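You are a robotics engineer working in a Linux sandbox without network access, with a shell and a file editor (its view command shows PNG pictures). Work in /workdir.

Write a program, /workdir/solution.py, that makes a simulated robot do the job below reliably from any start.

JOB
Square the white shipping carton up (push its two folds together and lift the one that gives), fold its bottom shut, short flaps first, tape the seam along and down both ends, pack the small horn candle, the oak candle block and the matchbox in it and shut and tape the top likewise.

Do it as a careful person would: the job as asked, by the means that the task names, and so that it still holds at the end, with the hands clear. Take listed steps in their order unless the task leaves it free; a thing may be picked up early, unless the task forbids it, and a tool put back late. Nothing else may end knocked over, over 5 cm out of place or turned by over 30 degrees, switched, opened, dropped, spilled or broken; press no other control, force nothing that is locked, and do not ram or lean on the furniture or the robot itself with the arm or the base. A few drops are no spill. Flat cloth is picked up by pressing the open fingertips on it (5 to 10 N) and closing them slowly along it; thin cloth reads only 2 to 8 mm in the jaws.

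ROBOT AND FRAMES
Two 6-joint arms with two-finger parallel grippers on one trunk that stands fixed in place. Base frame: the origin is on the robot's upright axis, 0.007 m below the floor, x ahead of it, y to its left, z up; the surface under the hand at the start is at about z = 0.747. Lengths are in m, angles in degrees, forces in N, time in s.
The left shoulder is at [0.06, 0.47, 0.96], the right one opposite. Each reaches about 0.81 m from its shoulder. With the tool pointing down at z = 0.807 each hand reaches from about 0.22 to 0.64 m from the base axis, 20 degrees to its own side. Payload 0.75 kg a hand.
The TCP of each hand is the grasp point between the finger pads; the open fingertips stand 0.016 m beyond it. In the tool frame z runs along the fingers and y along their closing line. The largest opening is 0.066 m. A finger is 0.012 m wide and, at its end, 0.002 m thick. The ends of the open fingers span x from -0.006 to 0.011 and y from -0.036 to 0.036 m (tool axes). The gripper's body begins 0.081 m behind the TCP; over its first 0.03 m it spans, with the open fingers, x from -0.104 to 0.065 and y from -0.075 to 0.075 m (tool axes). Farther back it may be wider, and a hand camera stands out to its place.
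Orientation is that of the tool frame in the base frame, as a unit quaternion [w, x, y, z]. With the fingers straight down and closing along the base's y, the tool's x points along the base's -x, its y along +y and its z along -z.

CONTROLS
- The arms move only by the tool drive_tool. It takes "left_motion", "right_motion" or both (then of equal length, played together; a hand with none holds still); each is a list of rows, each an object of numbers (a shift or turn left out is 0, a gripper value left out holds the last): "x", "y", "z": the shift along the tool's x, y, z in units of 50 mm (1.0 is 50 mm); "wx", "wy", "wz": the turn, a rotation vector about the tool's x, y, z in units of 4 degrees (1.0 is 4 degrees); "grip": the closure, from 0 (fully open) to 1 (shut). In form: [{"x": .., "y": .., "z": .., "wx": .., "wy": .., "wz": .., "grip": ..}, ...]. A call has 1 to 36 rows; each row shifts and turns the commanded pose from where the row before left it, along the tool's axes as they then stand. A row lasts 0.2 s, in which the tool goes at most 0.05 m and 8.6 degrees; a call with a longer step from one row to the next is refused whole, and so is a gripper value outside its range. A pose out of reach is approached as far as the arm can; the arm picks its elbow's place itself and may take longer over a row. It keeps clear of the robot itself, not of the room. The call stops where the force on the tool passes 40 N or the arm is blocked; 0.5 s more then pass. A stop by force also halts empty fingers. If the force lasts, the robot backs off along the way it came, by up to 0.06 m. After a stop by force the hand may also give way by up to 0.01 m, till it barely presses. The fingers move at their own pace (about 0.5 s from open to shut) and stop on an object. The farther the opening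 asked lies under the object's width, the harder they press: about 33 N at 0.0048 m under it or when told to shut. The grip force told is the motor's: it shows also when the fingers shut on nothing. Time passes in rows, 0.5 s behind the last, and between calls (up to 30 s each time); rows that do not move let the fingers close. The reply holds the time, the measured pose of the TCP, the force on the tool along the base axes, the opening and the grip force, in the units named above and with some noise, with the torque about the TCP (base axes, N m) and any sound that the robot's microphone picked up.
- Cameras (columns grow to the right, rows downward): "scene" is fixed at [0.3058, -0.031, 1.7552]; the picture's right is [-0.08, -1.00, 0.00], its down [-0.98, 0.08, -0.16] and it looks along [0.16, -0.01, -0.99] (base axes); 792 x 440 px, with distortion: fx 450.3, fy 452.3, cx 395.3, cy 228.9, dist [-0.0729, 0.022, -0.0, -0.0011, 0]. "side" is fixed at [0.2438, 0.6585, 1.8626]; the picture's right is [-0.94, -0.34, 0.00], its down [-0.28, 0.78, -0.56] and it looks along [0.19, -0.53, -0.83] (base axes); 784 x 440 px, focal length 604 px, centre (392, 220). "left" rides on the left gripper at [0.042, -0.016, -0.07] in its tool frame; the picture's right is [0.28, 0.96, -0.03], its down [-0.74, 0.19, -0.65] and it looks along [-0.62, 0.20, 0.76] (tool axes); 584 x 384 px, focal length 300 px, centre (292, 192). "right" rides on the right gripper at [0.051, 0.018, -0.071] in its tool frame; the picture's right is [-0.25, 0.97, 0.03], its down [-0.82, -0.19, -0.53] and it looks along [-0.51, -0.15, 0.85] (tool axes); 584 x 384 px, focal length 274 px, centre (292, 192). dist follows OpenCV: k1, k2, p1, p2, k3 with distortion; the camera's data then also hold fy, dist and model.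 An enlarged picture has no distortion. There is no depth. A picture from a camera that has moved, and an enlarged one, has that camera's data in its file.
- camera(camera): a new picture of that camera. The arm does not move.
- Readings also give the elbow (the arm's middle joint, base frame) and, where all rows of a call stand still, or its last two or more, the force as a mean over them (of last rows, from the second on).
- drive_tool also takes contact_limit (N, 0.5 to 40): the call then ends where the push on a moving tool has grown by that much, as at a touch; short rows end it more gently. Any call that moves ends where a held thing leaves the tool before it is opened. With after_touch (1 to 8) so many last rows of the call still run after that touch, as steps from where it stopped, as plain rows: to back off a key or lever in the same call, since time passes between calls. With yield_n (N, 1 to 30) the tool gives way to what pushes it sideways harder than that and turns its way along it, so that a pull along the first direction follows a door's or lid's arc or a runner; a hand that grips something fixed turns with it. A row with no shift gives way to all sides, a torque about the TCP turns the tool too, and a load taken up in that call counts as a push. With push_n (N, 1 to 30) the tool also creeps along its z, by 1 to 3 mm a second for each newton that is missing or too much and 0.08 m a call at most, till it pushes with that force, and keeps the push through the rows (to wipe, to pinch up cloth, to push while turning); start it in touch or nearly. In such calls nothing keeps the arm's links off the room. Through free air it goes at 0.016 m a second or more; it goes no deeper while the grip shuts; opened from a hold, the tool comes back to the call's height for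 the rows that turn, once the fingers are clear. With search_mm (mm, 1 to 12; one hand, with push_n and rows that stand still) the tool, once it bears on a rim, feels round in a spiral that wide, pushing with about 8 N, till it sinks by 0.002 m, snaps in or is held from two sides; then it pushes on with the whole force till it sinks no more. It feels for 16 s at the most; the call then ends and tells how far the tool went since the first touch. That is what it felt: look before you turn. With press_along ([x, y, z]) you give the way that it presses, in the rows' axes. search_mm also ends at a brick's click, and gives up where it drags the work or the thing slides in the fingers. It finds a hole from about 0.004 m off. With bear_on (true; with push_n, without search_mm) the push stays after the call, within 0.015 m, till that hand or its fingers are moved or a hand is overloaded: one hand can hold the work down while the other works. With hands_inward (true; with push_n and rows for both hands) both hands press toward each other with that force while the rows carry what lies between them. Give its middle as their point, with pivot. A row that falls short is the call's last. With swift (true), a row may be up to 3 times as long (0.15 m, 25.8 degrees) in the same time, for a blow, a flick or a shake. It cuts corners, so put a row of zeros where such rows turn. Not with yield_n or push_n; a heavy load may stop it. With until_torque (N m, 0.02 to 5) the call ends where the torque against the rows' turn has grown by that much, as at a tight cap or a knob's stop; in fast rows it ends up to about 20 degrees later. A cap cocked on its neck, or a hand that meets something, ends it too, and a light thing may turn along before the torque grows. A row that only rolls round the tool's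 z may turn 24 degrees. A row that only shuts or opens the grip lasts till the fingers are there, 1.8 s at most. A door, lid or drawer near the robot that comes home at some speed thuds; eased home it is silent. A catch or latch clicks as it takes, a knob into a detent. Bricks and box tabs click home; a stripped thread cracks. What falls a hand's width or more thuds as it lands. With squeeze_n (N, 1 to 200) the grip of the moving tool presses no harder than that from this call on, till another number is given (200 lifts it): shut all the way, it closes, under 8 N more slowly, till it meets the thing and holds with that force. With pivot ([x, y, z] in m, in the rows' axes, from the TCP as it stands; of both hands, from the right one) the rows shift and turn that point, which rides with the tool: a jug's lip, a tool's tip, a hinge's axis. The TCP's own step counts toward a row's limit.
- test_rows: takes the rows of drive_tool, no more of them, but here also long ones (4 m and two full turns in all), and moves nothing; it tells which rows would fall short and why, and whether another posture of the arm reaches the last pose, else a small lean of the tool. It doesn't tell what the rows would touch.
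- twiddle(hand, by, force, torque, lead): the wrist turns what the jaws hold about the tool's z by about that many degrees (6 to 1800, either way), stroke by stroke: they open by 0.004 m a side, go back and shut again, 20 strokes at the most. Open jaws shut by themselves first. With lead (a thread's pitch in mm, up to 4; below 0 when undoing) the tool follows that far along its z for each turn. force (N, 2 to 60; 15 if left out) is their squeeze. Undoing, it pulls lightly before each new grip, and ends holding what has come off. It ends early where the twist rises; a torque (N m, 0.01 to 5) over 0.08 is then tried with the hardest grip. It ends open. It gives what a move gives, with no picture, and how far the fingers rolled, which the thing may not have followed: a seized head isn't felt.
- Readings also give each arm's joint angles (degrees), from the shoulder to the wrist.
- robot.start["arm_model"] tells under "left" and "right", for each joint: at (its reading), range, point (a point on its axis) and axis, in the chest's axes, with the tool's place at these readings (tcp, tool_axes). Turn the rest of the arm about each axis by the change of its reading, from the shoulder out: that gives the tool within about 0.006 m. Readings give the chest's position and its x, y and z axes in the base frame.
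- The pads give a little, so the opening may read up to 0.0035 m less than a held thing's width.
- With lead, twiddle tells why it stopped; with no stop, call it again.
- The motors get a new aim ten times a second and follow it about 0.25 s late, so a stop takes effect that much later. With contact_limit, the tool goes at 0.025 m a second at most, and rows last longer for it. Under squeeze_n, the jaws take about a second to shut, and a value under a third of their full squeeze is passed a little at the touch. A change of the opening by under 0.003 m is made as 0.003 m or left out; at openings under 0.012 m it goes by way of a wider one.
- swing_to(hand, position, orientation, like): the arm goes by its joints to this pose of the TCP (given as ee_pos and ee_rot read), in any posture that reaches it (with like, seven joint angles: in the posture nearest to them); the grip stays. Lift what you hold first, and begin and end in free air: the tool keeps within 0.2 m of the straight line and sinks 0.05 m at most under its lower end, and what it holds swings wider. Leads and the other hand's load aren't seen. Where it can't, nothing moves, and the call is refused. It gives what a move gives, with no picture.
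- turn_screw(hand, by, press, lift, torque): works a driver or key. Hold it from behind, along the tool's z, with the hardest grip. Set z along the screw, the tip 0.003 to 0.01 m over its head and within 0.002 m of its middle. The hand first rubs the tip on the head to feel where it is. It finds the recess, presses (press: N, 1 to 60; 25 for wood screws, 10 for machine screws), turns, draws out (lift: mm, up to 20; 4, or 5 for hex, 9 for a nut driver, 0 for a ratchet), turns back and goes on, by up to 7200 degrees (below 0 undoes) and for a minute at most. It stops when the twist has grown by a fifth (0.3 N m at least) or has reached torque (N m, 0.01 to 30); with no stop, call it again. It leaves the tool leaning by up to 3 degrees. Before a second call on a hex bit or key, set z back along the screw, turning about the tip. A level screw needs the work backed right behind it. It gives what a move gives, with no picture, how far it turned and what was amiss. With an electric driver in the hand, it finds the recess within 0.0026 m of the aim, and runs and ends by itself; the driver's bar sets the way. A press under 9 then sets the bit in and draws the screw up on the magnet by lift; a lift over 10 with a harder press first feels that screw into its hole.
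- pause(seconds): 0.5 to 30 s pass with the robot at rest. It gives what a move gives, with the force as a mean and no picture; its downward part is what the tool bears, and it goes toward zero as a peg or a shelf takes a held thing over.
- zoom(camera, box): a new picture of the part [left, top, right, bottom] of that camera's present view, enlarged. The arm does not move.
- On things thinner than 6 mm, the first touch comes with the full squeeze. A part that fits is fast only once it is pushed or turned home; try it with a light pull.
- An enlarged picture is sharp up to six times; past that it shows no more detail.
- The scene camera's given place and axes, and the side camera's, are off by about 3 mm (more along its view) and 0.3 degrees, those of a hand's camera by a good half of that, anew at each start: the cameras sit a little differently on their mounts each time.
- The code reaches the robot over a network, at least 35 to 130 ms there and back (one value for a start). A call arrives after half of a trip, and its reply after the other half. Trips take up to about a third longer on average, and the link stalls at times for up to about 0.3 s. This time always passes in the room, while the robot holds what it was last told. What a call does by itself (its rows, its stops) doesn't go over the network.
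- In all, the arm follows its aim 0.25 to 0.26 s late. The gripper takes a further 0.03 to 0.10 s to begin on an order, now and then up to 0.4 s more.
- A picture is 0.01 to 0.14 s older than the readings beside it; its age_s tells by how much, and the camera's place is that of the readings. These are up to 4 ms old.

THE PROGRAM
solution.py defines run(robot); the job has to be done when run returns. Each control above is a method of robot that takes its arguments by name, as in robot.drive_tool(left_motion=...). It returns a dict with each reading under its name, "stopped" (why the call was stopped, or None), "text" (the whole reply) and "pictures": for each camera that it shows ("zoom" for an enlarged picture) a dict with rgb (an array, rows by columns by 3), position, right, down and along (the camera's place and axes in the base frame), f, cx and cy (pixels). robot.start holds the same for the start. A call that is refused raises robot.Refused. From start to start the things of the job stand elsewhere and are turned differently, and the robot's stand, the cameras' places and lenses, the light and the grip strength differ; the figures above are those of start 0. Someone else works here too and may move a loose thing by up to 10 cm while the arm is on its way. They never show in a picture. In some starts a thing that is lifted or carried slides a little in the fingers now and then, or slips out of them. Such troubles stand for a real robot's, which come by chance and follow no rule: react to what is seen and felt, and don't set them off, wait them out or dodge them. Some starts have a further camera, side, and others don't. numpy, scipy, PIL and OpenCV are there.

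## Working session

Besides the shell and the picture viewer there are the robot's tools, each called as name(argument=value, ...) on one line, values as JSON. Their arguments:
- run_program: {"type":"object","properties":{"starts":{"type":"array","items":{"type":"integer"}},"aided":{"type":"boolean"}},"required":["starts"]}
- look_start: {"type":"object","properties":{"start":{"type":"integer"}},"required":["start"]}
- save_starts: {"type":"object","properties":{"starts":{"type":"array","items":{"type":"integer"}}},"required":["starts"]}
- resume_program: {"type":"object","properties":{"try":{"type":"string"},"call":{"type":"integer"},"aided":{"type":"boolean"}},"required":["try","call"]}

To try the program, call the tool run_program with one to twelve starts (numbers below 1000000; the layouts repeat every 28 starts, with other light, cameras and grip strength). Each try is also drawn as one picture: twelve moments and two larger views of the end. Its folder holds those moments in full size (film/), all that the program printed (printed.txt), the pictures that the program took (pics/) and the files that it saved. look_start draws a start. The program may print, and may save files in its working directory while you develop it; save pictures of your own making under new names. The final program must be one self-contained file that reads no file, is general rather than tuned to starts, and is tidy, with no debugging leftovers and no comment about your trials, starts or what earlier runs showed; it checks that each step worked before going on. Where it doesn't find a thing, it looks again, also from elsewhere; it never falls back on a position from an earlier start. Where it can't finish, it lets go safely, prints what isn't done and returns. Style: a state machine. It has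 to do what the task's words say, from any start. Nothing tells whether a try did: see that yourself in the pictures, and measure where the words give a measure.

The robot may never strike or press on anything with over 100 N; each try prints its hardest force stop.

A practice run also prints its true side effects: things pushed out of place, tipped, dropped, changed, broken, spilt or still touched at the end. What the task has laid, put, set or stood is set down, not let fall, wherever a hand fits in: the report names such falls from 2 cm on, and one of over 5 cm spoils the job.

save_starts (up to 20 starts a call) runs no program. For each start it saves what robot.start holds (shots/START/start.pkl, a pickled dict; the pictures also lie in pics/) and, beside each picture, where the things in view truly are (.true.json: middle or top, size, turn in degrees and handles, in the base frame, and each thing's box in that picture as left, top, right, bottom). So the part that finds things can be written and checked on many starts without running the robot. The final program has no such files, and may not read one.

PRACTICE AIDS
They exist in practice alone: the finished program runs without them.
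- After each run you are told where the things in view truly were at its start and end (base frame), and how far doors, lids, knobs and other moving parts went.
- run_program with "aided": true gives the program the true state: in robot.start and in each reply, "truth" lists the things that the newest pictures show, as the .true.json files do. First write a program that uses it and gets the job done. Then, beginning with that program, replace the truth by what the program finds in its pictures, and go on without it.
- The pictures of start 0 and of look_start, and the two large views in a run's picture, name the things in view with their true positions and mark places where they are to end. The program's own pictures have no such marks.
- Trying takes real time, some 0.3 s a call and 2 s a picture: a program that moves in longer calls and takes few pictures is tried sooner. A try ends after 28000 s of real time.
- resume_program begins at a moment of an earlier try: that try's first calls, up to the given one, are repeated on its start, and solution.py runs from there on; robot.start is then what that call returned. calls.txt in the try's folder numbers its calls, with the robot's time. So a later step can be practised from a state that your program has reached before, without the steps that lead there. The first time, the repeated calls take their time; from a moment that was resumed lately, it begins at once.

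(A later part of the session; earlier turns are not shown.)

```bash
cd /workdir && ls && wc -l src/* && cat exp/j1.py && cat exp/aid.txt
```

```text
__pycache__
exp
pics
runs
shots
solution.py
src
start0
tools
v
   117 src/00_head.py
   208 src/10_motion.py
   156 src/20_carton.py
   152 src/25_things.py
   347 src/30_vision.py
   251 src/40_body.py
   166 src/50_watch.py
   193 src/55_hands.py
   550 src/60_job.py
  2140 total

AID=set(open('/workdir/exp/aid.txt').read().split())
def mm(v): return (np.asarray(v)*1e3).round().astype(int)
def cdiff(C,T): return f"d{mm(C.centre-T.centre)} r{np.degrees(log_rot(C.R@T.R.T)).round().astype(int)} c{C.corner-T.corner:.0f} f{(C.folds-T.folds)[T.upper].round().astype(int)}"
class Dev(Job):
    off=ZERO; state=''
    def say(s,*a): log(f'{s.robot.n} t{s.robot.clock:.0f}',*a)
    def true(s,guess):
        T=truecarton(s.robot,guess); return T and T.moved(np.eye(3),ZERO,s.off)
    def look_round(s):
        super().look_round(); T=s.true(s.carton)
        if T is None and 'c' in s.robot.truth: m=s.robot.moved; s.robot.moved=-1; T=s.true(s.carton); s.robot.moved=m
        if T: s.off=s.carton.centre-T.centre
        s.say('flat',cs(s.carton),'off',mm(s.off),'table',round(s.table,4),list(s.stands))
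    def recognise(s,views,guesses,aloft=False):
        f=super().recognise(views,guesses,aloft); T=s.true(f.shape); dump((s.state,'see',views,guesses,T,f.shape,s.table),'sights.pkl')
        s.say(' see',cs(T or f.shape),f'{f.support:.2f}/{f.count}',cdiff(f.shape,T) if T else '')
        return f._replace(shape=T) if T and 'carton' in AID else f
    def hand_views(s,*a): s.hv=super().hand_views(*a); return list(s.hv)
    def room_views(s,*a): s.rv=super().room_views(*a); return list(s.rv)
    def glance(s,*arms):
        g=s.carton
        if 'carton' in AID: s.hand_views(*arms); s.room_views(g.centre)
        else: super().glance(*arms)
        T=s.true(s.carton); dump((s.state,'glance',s.hv+s.rv,[g],T,s.carton,s.table),'sights.pkl')
        if T and 'carton' in AID: s.carton=T
        if np.abs(g.corners()-s.carton.corners()).max()>.004: s.say(' glance moved',cdiff(s.carton,g),cdiff(s.carton,T) if T else '')
    def thing_note(s,tag,kind):
        t=s.robot.truth.get(TN[kind]); a=s.things[kind]
        if t and norm(a.centre-truething(kind,t).centre-s.off)<.0035 and tag!='refind': return
        s.say(' ',tag,kind.__name__,mm(a.centre),round(bearing(a.R[:,0])),tdiff(a,truething(kind,t),s.off) if t else '')
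    def see_thing(s,kind,arm):
        g=s.things[kind]; super().see_thing(kind,arm); dump((kind,s.hv,g,s.things[kind],s.robot.truth.get(TN[kind]),s.off),'things.pkl')
        if s.robot.truth: s.thing_note('close',kind)
    def find(s,kind,near=None):
        super().find(kind,near)
        if s.robot.truth or near is not None: s.thing_note('find' if near is None else 'refind',kind)
    def choose(s,build,options,but=None):
        r=super().choose(build,options,but)
        import sys
        if sys._getframe(1).f_code.co_name=='approach' and r[0]<0: s.say('  tight',round(r[0]),[getattr(o,'name',o) for o in r[1]])
        return r
    def lay(s,run):
        super().lay(run)
        if 'probe' in AID:
            s.room_views(s.carton.lid,.25); t=s.robot.truth.get(TN[Gun]); T=s.true(s.carton)
            s.say('  probe w',s.right.width,round(s.right.squeeze),t and s.gunerr(t),T and cdiff(T,s.carton))
    def see_gun(s,*a):
        g=s.right.grip; super().see_gun(*a); p,R=s.right.pose()
        t=s.robot.truth.get(TN[Gun]); dump((s.hv+s.rv,g,s.right.grip,(p,R),t,s.off,s.carton),'guns.pkl'); n=s.right.grip
        s.say(' gun seen',mm((n.centre-g.centre)@g.R),'roller',mm((n.at(Gun.roller)-g.at(Gun.roller))@g.R),t and s.gunerr(t))
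    def gunerr(s,t):
        G=s.right.grip.carried(*s.right.pose())
        return [((vec(*p)+s.off-G.centre)@G.R*1e3-l).round().astype(int).tolist() for p,l in((t['centre'],(42,17,29)),(t['handles'][0],(-53,0,29)))]
    def swing(s,arm,q):
        ok=super().swing(arm,q)
        if not ok: s.say('  swing refused')
        return ok
def run(robot):
    rec=Rec(robot); name='take_stock'
    if robot.start.get('clock',0)>0:
        job,name=next((j,n) for f in sorted(glob.glob('/workdir/runs/*_start'+os.getcwd().split('start')[-1]+'/state_*.pkl'),key=lambda f:(abs(float(f.split('_')[-1][:-4])-robot.start['clock']))) for j,n in loadall(f)); job.robot=rec
        job.wait(.5)
        for a in job.arms: job.anchor(a)
    else: job=Dev(rec)
    state=getattr(job,name); count={}; fails=0
    while state:
        name=job.state=state.__name__; key=name,job.carton and job.carton.upper; count[key]=count.get(key,0)+1
        if 'stop_'+name in AID or count[key]>{'clear':9,'pack':6,'align':6,'flare':6,'recover':5}.get(name,3): break
        job.say(name); job.attempts[job.attempt(state)]+=1
        if name!='take_stock':
            keep=job.survey; job.survey=[v for v in keep[:4]]; dump((job,name),f'state_{rec.n}_{name}_{rec.clock}.pkl'); job.survey=keep
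        try: state=state()
        except Trouble as e:
            job.say('TROUBLE',str(e)[:150],[f.name for f in traceback.extract_tb(e.__traceback__)][2:]); fails+=1
            if fails>4: break
            state=job.recover
        except Exception: log(traceback.format_exc()[-700:]); break
    job.say('END')
carton probe
```

```bash
cd /workdir && cat src/60_job.py | head -520
```

```text
# ---------------------------------------------------------------- the job

# Where the carton is worked on (x, y and yaws, the best first): with its ends, or its sides, toward the hands.
UPRIGHT = [(x, y, yaw) for yaw in (-85, -70, -55) for y in (-0.085, -0.1) for x in (0.375, 0.39, 0.405)]
CROSSWISE = [(x, y, -90) for y in (-0.045, -0.03, -0.06) for x in (0.385, 0.37, 0.4, 0.415)]
ASLANT = [(x, y, -40) for x in (0.405, 0.415, 0.425) for y in (-0.085, -0.07, -0.1)]
OPENING_OPTIONS = [(0, -0.015, 0.015)]   # how far from the middle of the folds
STANDING_OPTIONS = [(25, 30, 35, 40), (0, 12, -12, -24)]   # how steeply and how far askew the hand comes
# Where each thing goes in the carton (to the right, away from the robot), and how the hand rolls to get there.
BERTHS = {Horn: (-0.008, -0.04, -20), Block: (-0.015, 0.036, 20), Matchbox: (0.06, 0.038, 20)}


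class Job(Hands):
    """The states. Each does one step, looks whether it worked, and gives the next state."""

    def __init__(self, robot):
        super().__init__(robot)
        self.packed, self.taped, self.cleared = [], [], False
        self.attempts = Counter()

    def attempt(self, state):
        """Under this name the attempts at a state are counted."""
        return state.__name__, len(self.taped), len(self.packed)

    def judge(self):
        """The state that the carton, as it was last seen, calls for."""
        carton = self.carton
        if len(self.things) + len(self.packed) <= len(GOODS):
            return self.take_stock
        if not self.cleared:
            return self.clear
        if abs(carton.R[2, 2]) < 0.9:
            return self.align if carton.corner < 15 or self.standing_merit(carton) < -3 else self.stand_up
        if carton.upper in self.taped:
            return self.turn_over if carton.upper == BOTTOM else self.finish
        if not self.taped and abs(carton.corner - 90) > 6:
            return self.square
        if self.taped and len(self.packed) < len(GOODS):
            return self.flare
        if self.upper_folds(LONG).min() > 40:
            return self.tape
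        return self.fold_long if self.upper_folds(SHORT).min() > 80 else self.fold_short

    def recover(self):
        """After a mishap, frees the hands and looks how things stand."""
        self.let_go()
        if self.ground:
            self.see_carton()
        for kind in list(self.lost):
            self.find(kind, self.lost[kind])
            del self.lost[kind]
        return self.judge()

    # -- making room

    def take_stock(self):
        for arm in self.arms:
            self.anchor(arm)
        self.look_round()
        for kind in (Gun,) + GOODS[::-1]:
            self.find(kind)
        self.ground.add(self.things.values())
        return self.clear

    def clear(self):
        """Moves the goods that lie in the way, or awkwardly, to a plain place in front of the left arm."""
        for kind in GOODS:
            thing = self.things[kind]
            handy = self.choose(lambda *o: self.grasp_run(self.left, thing, *o), (kind.turns, GRASP_LEANS[:1]), kind)[0]
            if handy < 2 or (thing.balls[:, 1] - thing.balls[:, 3]).min() < 0.16 or box_gap(thing.balls, self.carton.boxes) < 0.07:
                self.park(kind)
                return self.clear
        self.cleared = True
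        return self.align

    def park(self, kind):
        """One move toward that: the left hand takes it there, the right hands it over, or it is pushed round."""
        thing = self.things[kind]
        askews = sorted({0, *kind.play, *-vec(*kind.play)}, key=abs)
        turns = [turned + half + askew for askew in askews for half in (0, 180) for turned in kind.turns]
        options = turns, (25, 10, 40, 54), (0, 8, -8, 14, -14)
        for arm in self.arms:
            if self.choose(lambda *option: self.grasp_run(arm, thing, *option), options, kind)[0] > 0:
                self.pick(arm, kind, *options)
                return self.put(arm, self.parking_place(arm, kind))

        grasps = [thing.grasp(*option) for option in itertools.product(*options)]
        wrists = np.array([backed(way, HAND_LENGTH).p - thing.box.centre for way in grasps]) @ thing.R

        def cost(box):
            """How far an arm has to stretch to take it."""
            return 3 * cdist(box.centre + wrists @ box.R.T, [arm.shoulder for arm in self.arms]).min()

        for other in GOODS[:GOODS.index(kind)]:
            if norm(self.things[other].centre - thing.centre) < 0.2:
                return self.park(other)
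        stances = list(itertools.product((25, 40, 54), (0, 25, -25)))
        self.find(kind, self.shove(lambda: self.things[kind].box, cost, stances, kind).centre)

    def parking_place(self, arm, kind):
        if arm is self.left:
            region, best, leans = self.ground.plain & (PLAN[..., 0] > 0.4) & (PLAN[..., 1] > 0.25), vec(0.47, 0.55, 0), [25]
        else:
            region, best, leans = self.ground.room > 0.05, vec(0.42, 0, 0), [25, 40]
        spots = PLAN[::7, ::7][region[::7, ::7]]
        apart = cdist(spots, level(self.clutter(kind)[:, :3])).min(axis=1)
        spots = spots[np.argsort(np.linalg.norm(spots - best, axis=1) - 10 * np.minimum(apart, 0.11))]
        for spot, yaw in itertools.product(spots[:150], (0, 25, -25, 50, -50, 180, 155, 205, 90, 65, 115, 270, 245, 295)):
            thing = kind(spot + Z * (self.table + 0.002), turn(Z, yaw), arm.grip.size)
            if self.merit(self.laying_run(arm, thing), kind) > 3 and self.choose(
                    lambda *option: self.grasp_run(self.left, thing, *option), (kind.turns, leans), kind)[0] > 4:
                return thing
        raise Trouble('there is no free place for the %s' % kind.name)

    def align(self):
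        """Pushes the flat carton to where both hands can open it and stand it up."""
        opening = self.choose(lambda *option: self.opening_runs(self.carton, *option), OPENING_OPTIONS)[0]
        if min(opening, self.standing_merit(self.carton.opened(22).resting(self.table))) > -1:
            return self.open_up

        def box():
            return Box(self.carton.centre, turn(Z, bearing(self.carton.R[:, 0])),
                       vec((LENGTH + WIDTH) / 2, HALF_WALL + FLAP, FLAT_HEIGHT))

        def cost(pose):
            return (np.hypot(norm(level(pose.centre - vec(0.465, -0.12, 0))), 0.003 * wrap(bearing(pose.R[:, 0]) + 90))
                    + 4 * max(0, 0.05 - box_gap(self.clutter(), [pose])))

        pose = self.shove(box, cost, ((0, 0), (12, 0), (15, 130)))
        self.see_flat(Carton.lying(pose.centre, bearing(pose.R[:, 0]), self.carton.corner))
        return self.align

    def spot(self, carton, places):
        """The carton at the first of these places where it has room."""
        def room(placed_carton):
            feet = np.array([flap.hinge + flap.crease * k for flap in map(placed_carton.flap, LONG) for k in (-0.03, 0.03)])
            return min(0.015, self.ground.margin(feet).min(), box_gap(self.clutter(), placed_carton.boxes) - 0.01)

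        return max((carton.stood(*place) for place in places), key=room)

    # -- squaring up

    def opening_runs(self, flat, aside):
        """The left hand stops the lower fold, the right pushes the other against it and lifts it."""
        u = unit(level(flat.R[:, 0]))
        stop = level(flat.corners()[0]) + Z * (self.table + 0.002) + cross(Z, u) * aside
        hinge = stop + u * LENGTH
        lean = (24, 27, 31, 35)[self.attempts[self.attempt(self.open_up)] % 4]

        def left(out=0.0, up=0.0, push=0):
            return placed(stop - u * out + Z * up, leaning(u, lean), 0.05, u * push, TOE)

        def right(angle, out=0.0, up=0.0, push=0):
            fold = hinge + u * (WIDTH * cos(angle) + 0.0015) + Z * max(0, WIDTH * sin(angle) - 0.005)
            return placed(fold + u * out + Z * up, leaning(-u, np.clip(angle + 1, 10, 25)), 0.05, -u * push, TOE)

        start = flat.corner
        pairs = [(left(0.012, 0.08), right(start, 0.012, 0.08)), (left(0.009, 0.006), right(start, 0.009, 0.006))]
        for angle, push in ((0, 0), (0, 6), (3.5, 12), (5, 16), (6.5, 17), (9.5, 16), (14, 11), (20, 8), (35, 5), (50, 4),
                            (70, 3), (55, 0), (40, 0), (28, 0), (18, 0)):
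            push = min(push, 100 / max(start, 1))
            pairs.append((left(push=push), right(max(angle, start), push=push)))
        pairs += [(left(0.012), right(18, 0.012)), (left(0.012, 0.09), right(18, 0.012, 0.08))]
        return dict(zip(self.arms, map(list, zip(*pairs))))

    def open_up(self):
        runs = self.approach(lambda *option: self.opening_runs(self.carton, *option), *OPENING_OPTIONS)
        self.descend(part(runs, 0, 4), 0.015)
        self.move(part(runs, 4, 9), 0.006)
        self.move(part(runs, 9, 11), 0.03)
        if norm(self.left.point(TOE) - self.right.point(TOE)) < LENGTH + WIDTH - 0.006:
            self.move(part(runs, 11, 13), 0.06)
            self.wait(20)
            self.move(part(runs, 13), 0.06)
        else:
            self.move({arm: [way._replace(force=ZERO) for way in run[9::-1]] for arm, run in runs.items()}, 0.05)
        self.see_carton(self.carton.opened(26), self.carton.opened(14), self.carton)
        return self.judge()

    def standing_merit(self, carton):
        return self.choose(lambda *option: self.standing_run(carton, *option), STANDING_OPTIONS)[0]

    def standing_run(self, carton, slope, skew):
        """The right hand takes the upper long bottom flap between its jaws, tips the carton up and lets it hang."""
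        away = -unit(level(carton.R[:, 2]))
        u = cross(away, Z)
        far_edge = level(carton.centre + away * (HALF_WALL + FLAP)) + Z * self.table

        def hold(pose, bend, steep, opening):
            flap = pose.flap(2, BOTTOM)
            R = frame(-flap.along(-steep), x=pose.R[:, 0]) @ turn(Y, -skew)
            return placed(flap.point(0.04, -bend) + flap.crease * ((pose.centre - flap.hinge) @ flap.crease), R, opening, at=PAD)

        bend = -carton.flap(2, BOTTOM).angle
        gap = slope - bend
        run = [hold(carton.moved(turn(u, -gap * t), far_edge), bend + gap * t, slope - gap * t,
                    min(OPEN, 0.016 + 0.075 * abs(sin(gap * (1 - 2 * t))))) for t in np.linspace(0, 0.5, 4)]
        ahead = backed(run[0], 0, -away * 0.05)
        goal = self.standing_place(carton)
        lifted, over = backed(run[-1], 0, Z * 0.06 + away * 0.02), hold(goal, 0, 0, 0)
        return {self.right: [backed(ahead, 0, Z * 0.05), ahead] + run
                + [backed(blend(lifted, over, t), 0, Z * min(0.035, t / 10)) for t in np.linspace(0, 1, 6)]
                + [backed(hold(goal, 10, 10, 0), 0, -Y * 0.04)]}

    def standing_place(self, carton):
        return self.spot(Carton(ZERO, frame(Z, x=-Y), carton.corner, carton.folds).resting(self.table), UPRIGHT)

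    def stand_up(self):
        arm = self.right
        runs = self.approach(lambda *option: self.standing_run(self.carton, *option), *STANDING_OPTIONS)
        self.descend(part(runs, 0, 6), 0.05)
        self.pinch(arm)
        self.move(part(runs, 6, -1), 0.08)
        self.carton = hanging = self.standing_place(self.carton).moved(np.eye(3), ZERO, Z * 0.035)
        arm.busy, flap = True, hanging.flap(2)
        guesses = [hanging.moved(turn(flap.crease, bend), flap.hinge).folded([2], -bend).opened(hanging.corner + wider)
                   for bend in (3, 13) for wider in (-4, 8)]
        seen = self.recognise(self.look_at(hanging.centre, 0.36, 30), guesses, aloft=True).shape
        goal = self.standing_place(seen)
        Q = goal.R @ seen.R.T

        def plumb(nearer):
            down = arm.way._replace(p=goal.centre - Y * nearer + Q @ (arm.way.p - seen.centre), R=Q @ arm.way.R)
            return {arm: [backed(down, 0, Z * 0.02), down]}

        nearer, = self.choose(plumb, [np.arange(0, 0.08, 0.015)])[1]
        self.move(plumb(nearer), 0.03)
        arm.busy = False
        self.leave(0.03, arm)
        self.see_carton(goal.moved(np.eye(3), ZERO, -Y * nearer))
        return self.judge()

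    def pinch(self, *arms):
        self.jaws(0, *arms, squeeze_n=200)
        if not all(0.001 < arm.width < 0.007 for arm in arms):
            raise Trouble('the flap is not in the jaws')

    def square(self):
        """Each hand pinches a short flap, and both swing the walls well past square and back."""
        goal = self.spot(self.carton.opened(90), CROSSWISE)

        def build(lean):
            start = np.r_[self.carton.centre[:2], bearing(self.carton.R[:, 0]), self.carton.corner, 0, lean]
            aloft = vec(0.31, -0.09, -90, 158, 0.05, 0)
            end = np.r_[goal.centre[:2], bearing(goal.R[:, 0]), 90, 0, 0]

            def ways(pose, higher=0.0, steeper=0, opening=0.0):
                x, y, yaw, corner, up, tilt = pose
                carton = self.carton.stood(x, y, yaw).opened(corner)
                return [placed(carton.flap(2 - arm.sign).point(0.052, 0) + Z * (up + higher),
                               leaning(heading(yaw + corner), tilt + steeper), opening, at=PAD) for arm in self.arms]

            pairs = [ways(start, 0.07, 12, 0.028), ways(start, 0.046, 8, 0.028), ways(start, 0, 0, 0.028)]
            pairs += [ways(start + (aloft - start) * t, 0.05 * t * (1 - t)) for t in np.linspace(0, 1, 7)]
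            pairs += [ways(aloft + (end - aloft) * t, 0.02 * t) for t in (0.33, 0.67, 1)] + [ways(end)]
            return dict(zip(self.arms, map(list, zip(*pairs))))

        runs = self.approach(build, (0, 4, 8, 12))
        self.descend(part(runs, 0, 3))
        self.pinch(*self.arms)
        self.move(part(runs, 3, -4))
        self.wait(4)
        self.move(part(runs, -4), 0.08)
        self.leave(0.05, *self.arms)
        self.see_carton(goal.opened(88))
        return self.judge()

    def leave(self, opening, *arms):
        """Opens the jaws and draws them off the flaps."""
        self.jaws(opening, *arms)
        ways = {}
        for arm in arms:
            way = backed(arm.way, 0.055)
            sideways = cross(way.p - arm.shoulder, Z)
            ways[arm] = max((swung(way, way.p, sideways, lean) for lean in (0, 5, 10, 15)),
                            key=lambda option: min(arm.plan([option])[0], 3))
        self.move(ways, 0.1)

    # -- moving the standing carton

    def bring(self, station):
        """Takes the carton by a long flap and swings it round to its place."""
        goal = self.spot(self.carton, station)
        if np.abs(goal.corners() - self.carton.corners()).max() < 0.016:
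            return

        def build(arm, side, end, lean):
            flap = self.carton.facing(-(X + Y) * side, LONG)
            R = frame(-flap.along(np.clip(flap.angle, -25, 25)), x=flap.crease * end) @ turn(Y, -lean)
            way = placed(flap.point(0.052), R, 0.03 + 0.0006 * max(0, flap.angle - 25), at=PAD)
            turned, step = wrap(bearing(goal.R[:, 0]) - bearing(self.carton.R[:, 0])), level(goal.centre - self.carton.centre)
            return {arm: [backed(way, 0.08), backed(way, 0.05), way]
                    + [swung(way._replace(opening=0), self.carton.centre, Z, turned * t, step * t + Z * 0.004 * (t < 1))
                       for t in np.linspace(0, 1, 7)]}

        runs = self.approach(build, self.arms[::-1], (1, -1), (1, -1), (0, 12, -12, 24))
        self.descend(part(runs, 0, 3))
        self.pinch(*runs)
        self.move(part(runs, 3))
        self.leave(0.03, *runs)
        self.see_carton(goal)

    # -- flaps

    def upper_folds(self, walls):
        return self.carton.folds[self.carton.upper, list(walls)]

    def fold_short(self):
        """Pushes both short flaps far in and holds them there, so that they spring back to level."""
        self.bring(CROSSWISE)

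        def run(arm):
            flap = self.carton.facing(-Y * arm.sign, SHORT)
            away = flap.crease * np.sign(flap.crease[0])

            def way(angle, push=0, up=0.0):
                lean, radius = np.interp(angle, (-20, 60, 90), (50, 22, 8)), np.interp(angle, (30, 90), (0.055, 0.035))
                R = frame(-Z * cos(lean) - flap.out * sin(lean) + away * sin(np.interp(angle, (60, 90), (0, 8))), x=-away)
                normal = flap.normal(angle)
                return placed(flap.point(radius, angle) + normal * 0.004 + Z * up, R, 0, -normal * push)

            return ([way(min(flap.angle, 70) - 18, up=0.04), way(min(flap.angle, 85) - 15), way(flap.angle)]
                    + [way(angle, np.interp(angle, (30, 90), (4, 7))) for angle in np.linspace(flap.angle + 10, 145, 8)]
                    + [way(120), way(100), way(70), way(70, up=0.09)])

        runs = self.approach(lambda: {arm: run(arm) for arm in self.arms})
        self.descend(part(runs, 0, -4), 0.05)
        self.wait(20)
        self.move(part(runs, -4), 0.07)
        self.see_carton(self.carton.folded(SHORT, 88))
        return self.judge()

    def folding_run(self, arm, aside):
        flap = self.carton.facing(-Y * arm.sign, LONG)
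        toward = turn(Z, aside) @ -flap.out

        def way(angle, push=0, back=0.0, up=0.0):
            normal = flap.normal(angle)
            point = flap.point(0.06, angle) - self.carton.lengthwise(X) * 0.02 + normal * 0.003 - toward * back + Z * up
            return placed(point, leaning(toward, np.interp(angle, (-20, 10), (70, 60))), 0, -normal * push, HEEL)

        return ([way(flap.angle, 0, 0.04, 0.05), way(flap.angle, 0, 0.02, 0.005), way(flap.angle)]
                + [way(angle, 5) for angle in np.linspace(flap.angle + 5, 90, 8)] + [way(90, 10)]
                + [way(70), way(50), way(35), way(35, 0, 0.03, 0.03)])

    def fold_long(self):
        """Folds both long flaps shut and holds them, so that they spring back only part of the way."""
        self.bring(ASLANT)
        runs = self.approach(lambda *asides: {arm: self.folding_run(arm, aside) for arm, aside in zip(self.arms, asides)},
                             (28, 38), (-20, 20))
        self.descend(part(runs, 0, -4), 0.04)
        self.wait(15)
        self.move(part(runs, -4), 0.07)
        self.see_carton(self.carton.folded(LONG, 53))
        return self.judge()

    def flare(self):
        """Bends the top flaps outward, to make room for the hand."""
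        for walls, station in ((LONG, None), (SHORT, CROSSWISE)):
            if self.upper_folds(walls).max() < -12:
                continue
            if station:
                self.bring(station)

            def run(arm, nearer, lean):
                flap = self.carton.facing(-Y * arm.sign, walls)
                away = flap.crease * np.sign(flap.crease[0])

                def way(angle, tilt, opening=0.0, radius=0.052):
                    return placed(flap.point(radius, angle) - away * nearer, turn(flap.crease, tilt) @ leaning(away, lean),
                                  opening, at=PAD)

                first = way(flap.angle, -12, 0.05, 0.07)
                return ([backed(first, 0.065), backed(first, 0.035), first, way(min(flap.angle, 5), -12, 0.05)]
                        + [way(angle, angle) for angle in (-12, -30, -45, -35, -22)])

            runs = self.approach(lambda *option: {arm: run(arm, *option) for arm in self.arms},
                                 (0, 0.03, 0.06) if walls is LONG else (0, 0.025), (0, 12, 24))
            self.descend(part(runs, 0, 4))
            self.pinch(*self.arms)
            self.move(part(runs, 4, -2))
            self.wait(4)
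            self.move(part(runs, -2))
            self.leave(0.025, *self.arms)
            self.see_carton(self.carton.folded(walls, -21))
            return self.flare
        self.bring(CROSSWISE)
        return self.pack

    def turning_runs(self, pitch, dip, x, yaw):
        """While the right hand holds the carton down, the left pinches a long top flap by its near edge.

        It rolls the carton over, sets its far end down and lets it swivel in the jaws till it stands.
        """
        carton = self.carton
        u = carton.lengthwise(X)
        a = cross(Z, u)
        edge = level(carton.facing(a, LONG, TOP).point(0.055)) - u * 0.088 + Z * (self.table + 0.018)
        R = leaning(u, 90 - pitch)
        press = placed(carton.lid - a * 0.035, leaning(a, 20), 0.06, -Z * 14, HEEL)
        run = [placed(edge - u * back + Z * up, R, 0.024, u * push)
               for back, up, push in ((0.05, 0.07, 0), (0.04, 0.012, 0), (0.028, 0, 0), (0, 0, 4))]
        middle = R.T @ (level(carton.centre) + Z * (self.table + 0.09) - edge) + TIP
        run.append(placed(edge + Z * 0.05, R, 0))
        place = vec(x, -0.04, 0)
        for t in np.linspace(0.125, 1, 8):
            R = leaning(heading(bearing(u) * (1 - t) + yaw * t), 90 - pitch * (1 - t)) @ turn(Z, -180 * t)
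            run.append(placed(level(carton.centre) * (1 - t) + place * t + Z * (self.table + 0.17 + 0.08 * t * (1 - t)), R, 0, at=middle))
        u, a = heading(yaw), heading(yaw + 90)
        foot = place + Z * self.table - a * 0.077 + u * 0.114
        run += [placed(foot + turn(a, pitch * (1 - t)) @ (Z * 0.163 - u * 0.202), leaning(u, 90 - dip * t) @ turn(Z, 180), 0)
                for t in np.linspace(0, 1, 5)]
        return {self.right: [backed(press, 0, Z * 0.06), backed(press, 0, Z * 0.015), press, press], self.left: run}

    def turn_over(self):
        left, right = self.arms
        runs = self.approach(self.turning_runs, (30, 36, 42, 47), (28, 20), (0.42, 0.44), (-20, -12))
        self.descend(part(runs, 0, 4), 0.03)
        self.pinch(left)
        self.move({right: [right.shifted(), backed(right.way, 0.06, Z * 0.03)], left: left.shifted()})
        self.retire(right)
        self.move({left: runs[left][4]}, 0.06)
        self.move({left: runs[left][5:-5]}, spin=25)
        self.move({left: runs[left][-5:]}, 0.05)
        u, carton = unit(level(left.way.R[:, 2])), self.carton
        centre = left.point() + u * 0.088 + cross(Z, u) * 0.077
        goal = carton.moved(turn(carton.R[:, 0], 180), carton.centre).stood(*centre[:2], bearing(u))
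        self.jaws(0.02, left)
        self.move({left: [left.shifted(Z * 0.03 - u * 0.03), left.shifted(Z * 0.1 - u * 0.03)]}, 0.08)
        self.see_carton(goal, carton)
        return self.judge()

    # -- packing

    def packing_run(self, kind):
        grip = self.left.grip
        along, across, roll = BERTHS[kind]
        u = self.carton.lengthwise(-Y)
        lean = np.degrees(np.arccos(-grip.R[2, 2]))
        floor = level(self.carton.centre) + Z * (self.table + 0.008)
        berth = placed(floor + u * along + cross(Z, u) * across + Z * abs(sin(roll)) * grip.width / 2,
                       turn(u, roll) @ leaning(u, lean), at=grip.centre)
        aside = -u * (along + 0.03)
        return {self.left: [backed(berth, 0, Z * 0.19 + aside), backed(berth, 0, Z * 0.08 + aside * 0.35), berth,
                            backed(berth, 0, turn(u, roll) @ Z * 0.04 - u * 0.01), backed(berth, 0, Z * 0.19 + aside)]}

    def pack(self):
        arm = self.left
        for kind in GOODS:
            if kind in self.packed:
                continue
            self.pick(arm, kind, kind.turns, GRASP_LEANS)
            self.see_carton()
            runs = self.packing_run(kind)
            self.reach(runs)
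            self.descend(part(runs, 0, 3), 0.05)
            self.check_grip(arm)
            self.release(arm)
            self.packed.append(kind)
            del self.things[kind]
            self.move(part(runs, 3), 0.08)
            return self.pack
        self.see_carton()
        return self.fold_short

    # -- taping

    def rolling(self, x, z, tilt, force=ZERO):
        """The way point with the roller so many mm beyond and above the lid's middle, and the gun so tilted."""
        u, grip = self.carton.lengthwise(X), self.right.grip
        gun = frame(cross(u, Z), x=-Z * cos(tilt) - u * sin(tilt))
        return placed(self.carton.lid + (u * x + Z * z) / 1000, gun @ grip.R.T, 0, force, grip.at(Gun.roller + Z * 29))

    def stroke(self, via, start, end):
        """The roller comes by way of `via`, is pressed on, rolls from start to end and is lifted."""
        side = 0 if start[1] > 0 else np.sign(start[0])
        force = -6.8 * side * self.carton.lengthwise(X) if side else -10 * Z
        off = vec(13 * side, 0 if side else 12, 0)
        return [self.rolling(*via), self.rolling(*start + off), self.rolling(*start), self.rolling(*start, force),
                self.rolling(*end, force), self.rolling(*end + off)]

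    def outward_run(self, steep, tilt):
        """Up the far wall and along the far part of the seam. Tilted so, the gun does not pry the jaws open."""
        return {self.right: self.stroke((150, 60, steep - 12), (126, -58, steep), (126, -8, steep))
                + self.stroke((132, 24, steep - 10), (101, 12, tilt + 4), (35, 12, tilt))}

    def homeward_run(self, steep, tilt, depth):
        """Along the rest of the seam, down the near wall, and off over the blade."""
        return {self.right: self.stroke((50, 32, tilt), (55, 12, tilt), (-101, 12, tilt))
                + self.stroke((-132, 24, steep + 20), (-126, -8, steep), (-126, -depth, steep))
                + [self.rolling(-165, 0, -50), self.rolling(-160, 70, -45), self.rolling(-120, 110, -45)]}

    def pressing_run(self, along, across, opening, aside, lean):
        """The left hand holds the lid down."""
        u = self.carton.lengthwise(X)
        way = placed(self.carton.lid + u * along + cross(Z, u) * across, leaning(heading(bearing(u) - aside), lean), opening, at=HEEL)
        return {self.left: [backed(way, 0, Z * 0.08), backed(way, 0, Z * 0.035),
                            backed(way, 0, Z * 0.015)._replace(force=-Z * 12), way._replace(force=-Z * 20)]}

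    def lay(self, run):
        """Rolls two strokes, each again and harder till the tape is heard to come off the roll."""
        arm = self.right
        for stroke in (run[:6], run[6:12]):
            self.move({arm: stroke[:2]}, 0.08)
            self.settle(arm)
            for harder in 0.85 + 0.15 * self.attempts[self.attempt(self.tape)] + vec(0, 0.25, 0.5):
                self.move({arm: [way._replace(force=way.force * harder) for way in stroke[1:]]}, 0.04)
                if 'rip' in self.heard:
                    break

    def tape(self):
        """Lays one strip over the carton from the far wall to the near one."""
        left, right = self.arms
        self.pick(right, Gun, (0, 5, -5, 10, -10), [Gun.lean])
        outward = self.choose(self.outward_run, [(48, 44, 40, 35, 28), (0, -6, 6, 12)])[1]
        self.reach({right: [self.rolling(70, 100, 25)] + self.outward_run(*outward)[right]})
        self.see_gun(right)
        self.descend(self.approach(self.pressing_run, [-0.04], [0], [OPEN], (12, 22, 0, 30), (42, 34, 50)), 0.04)
```

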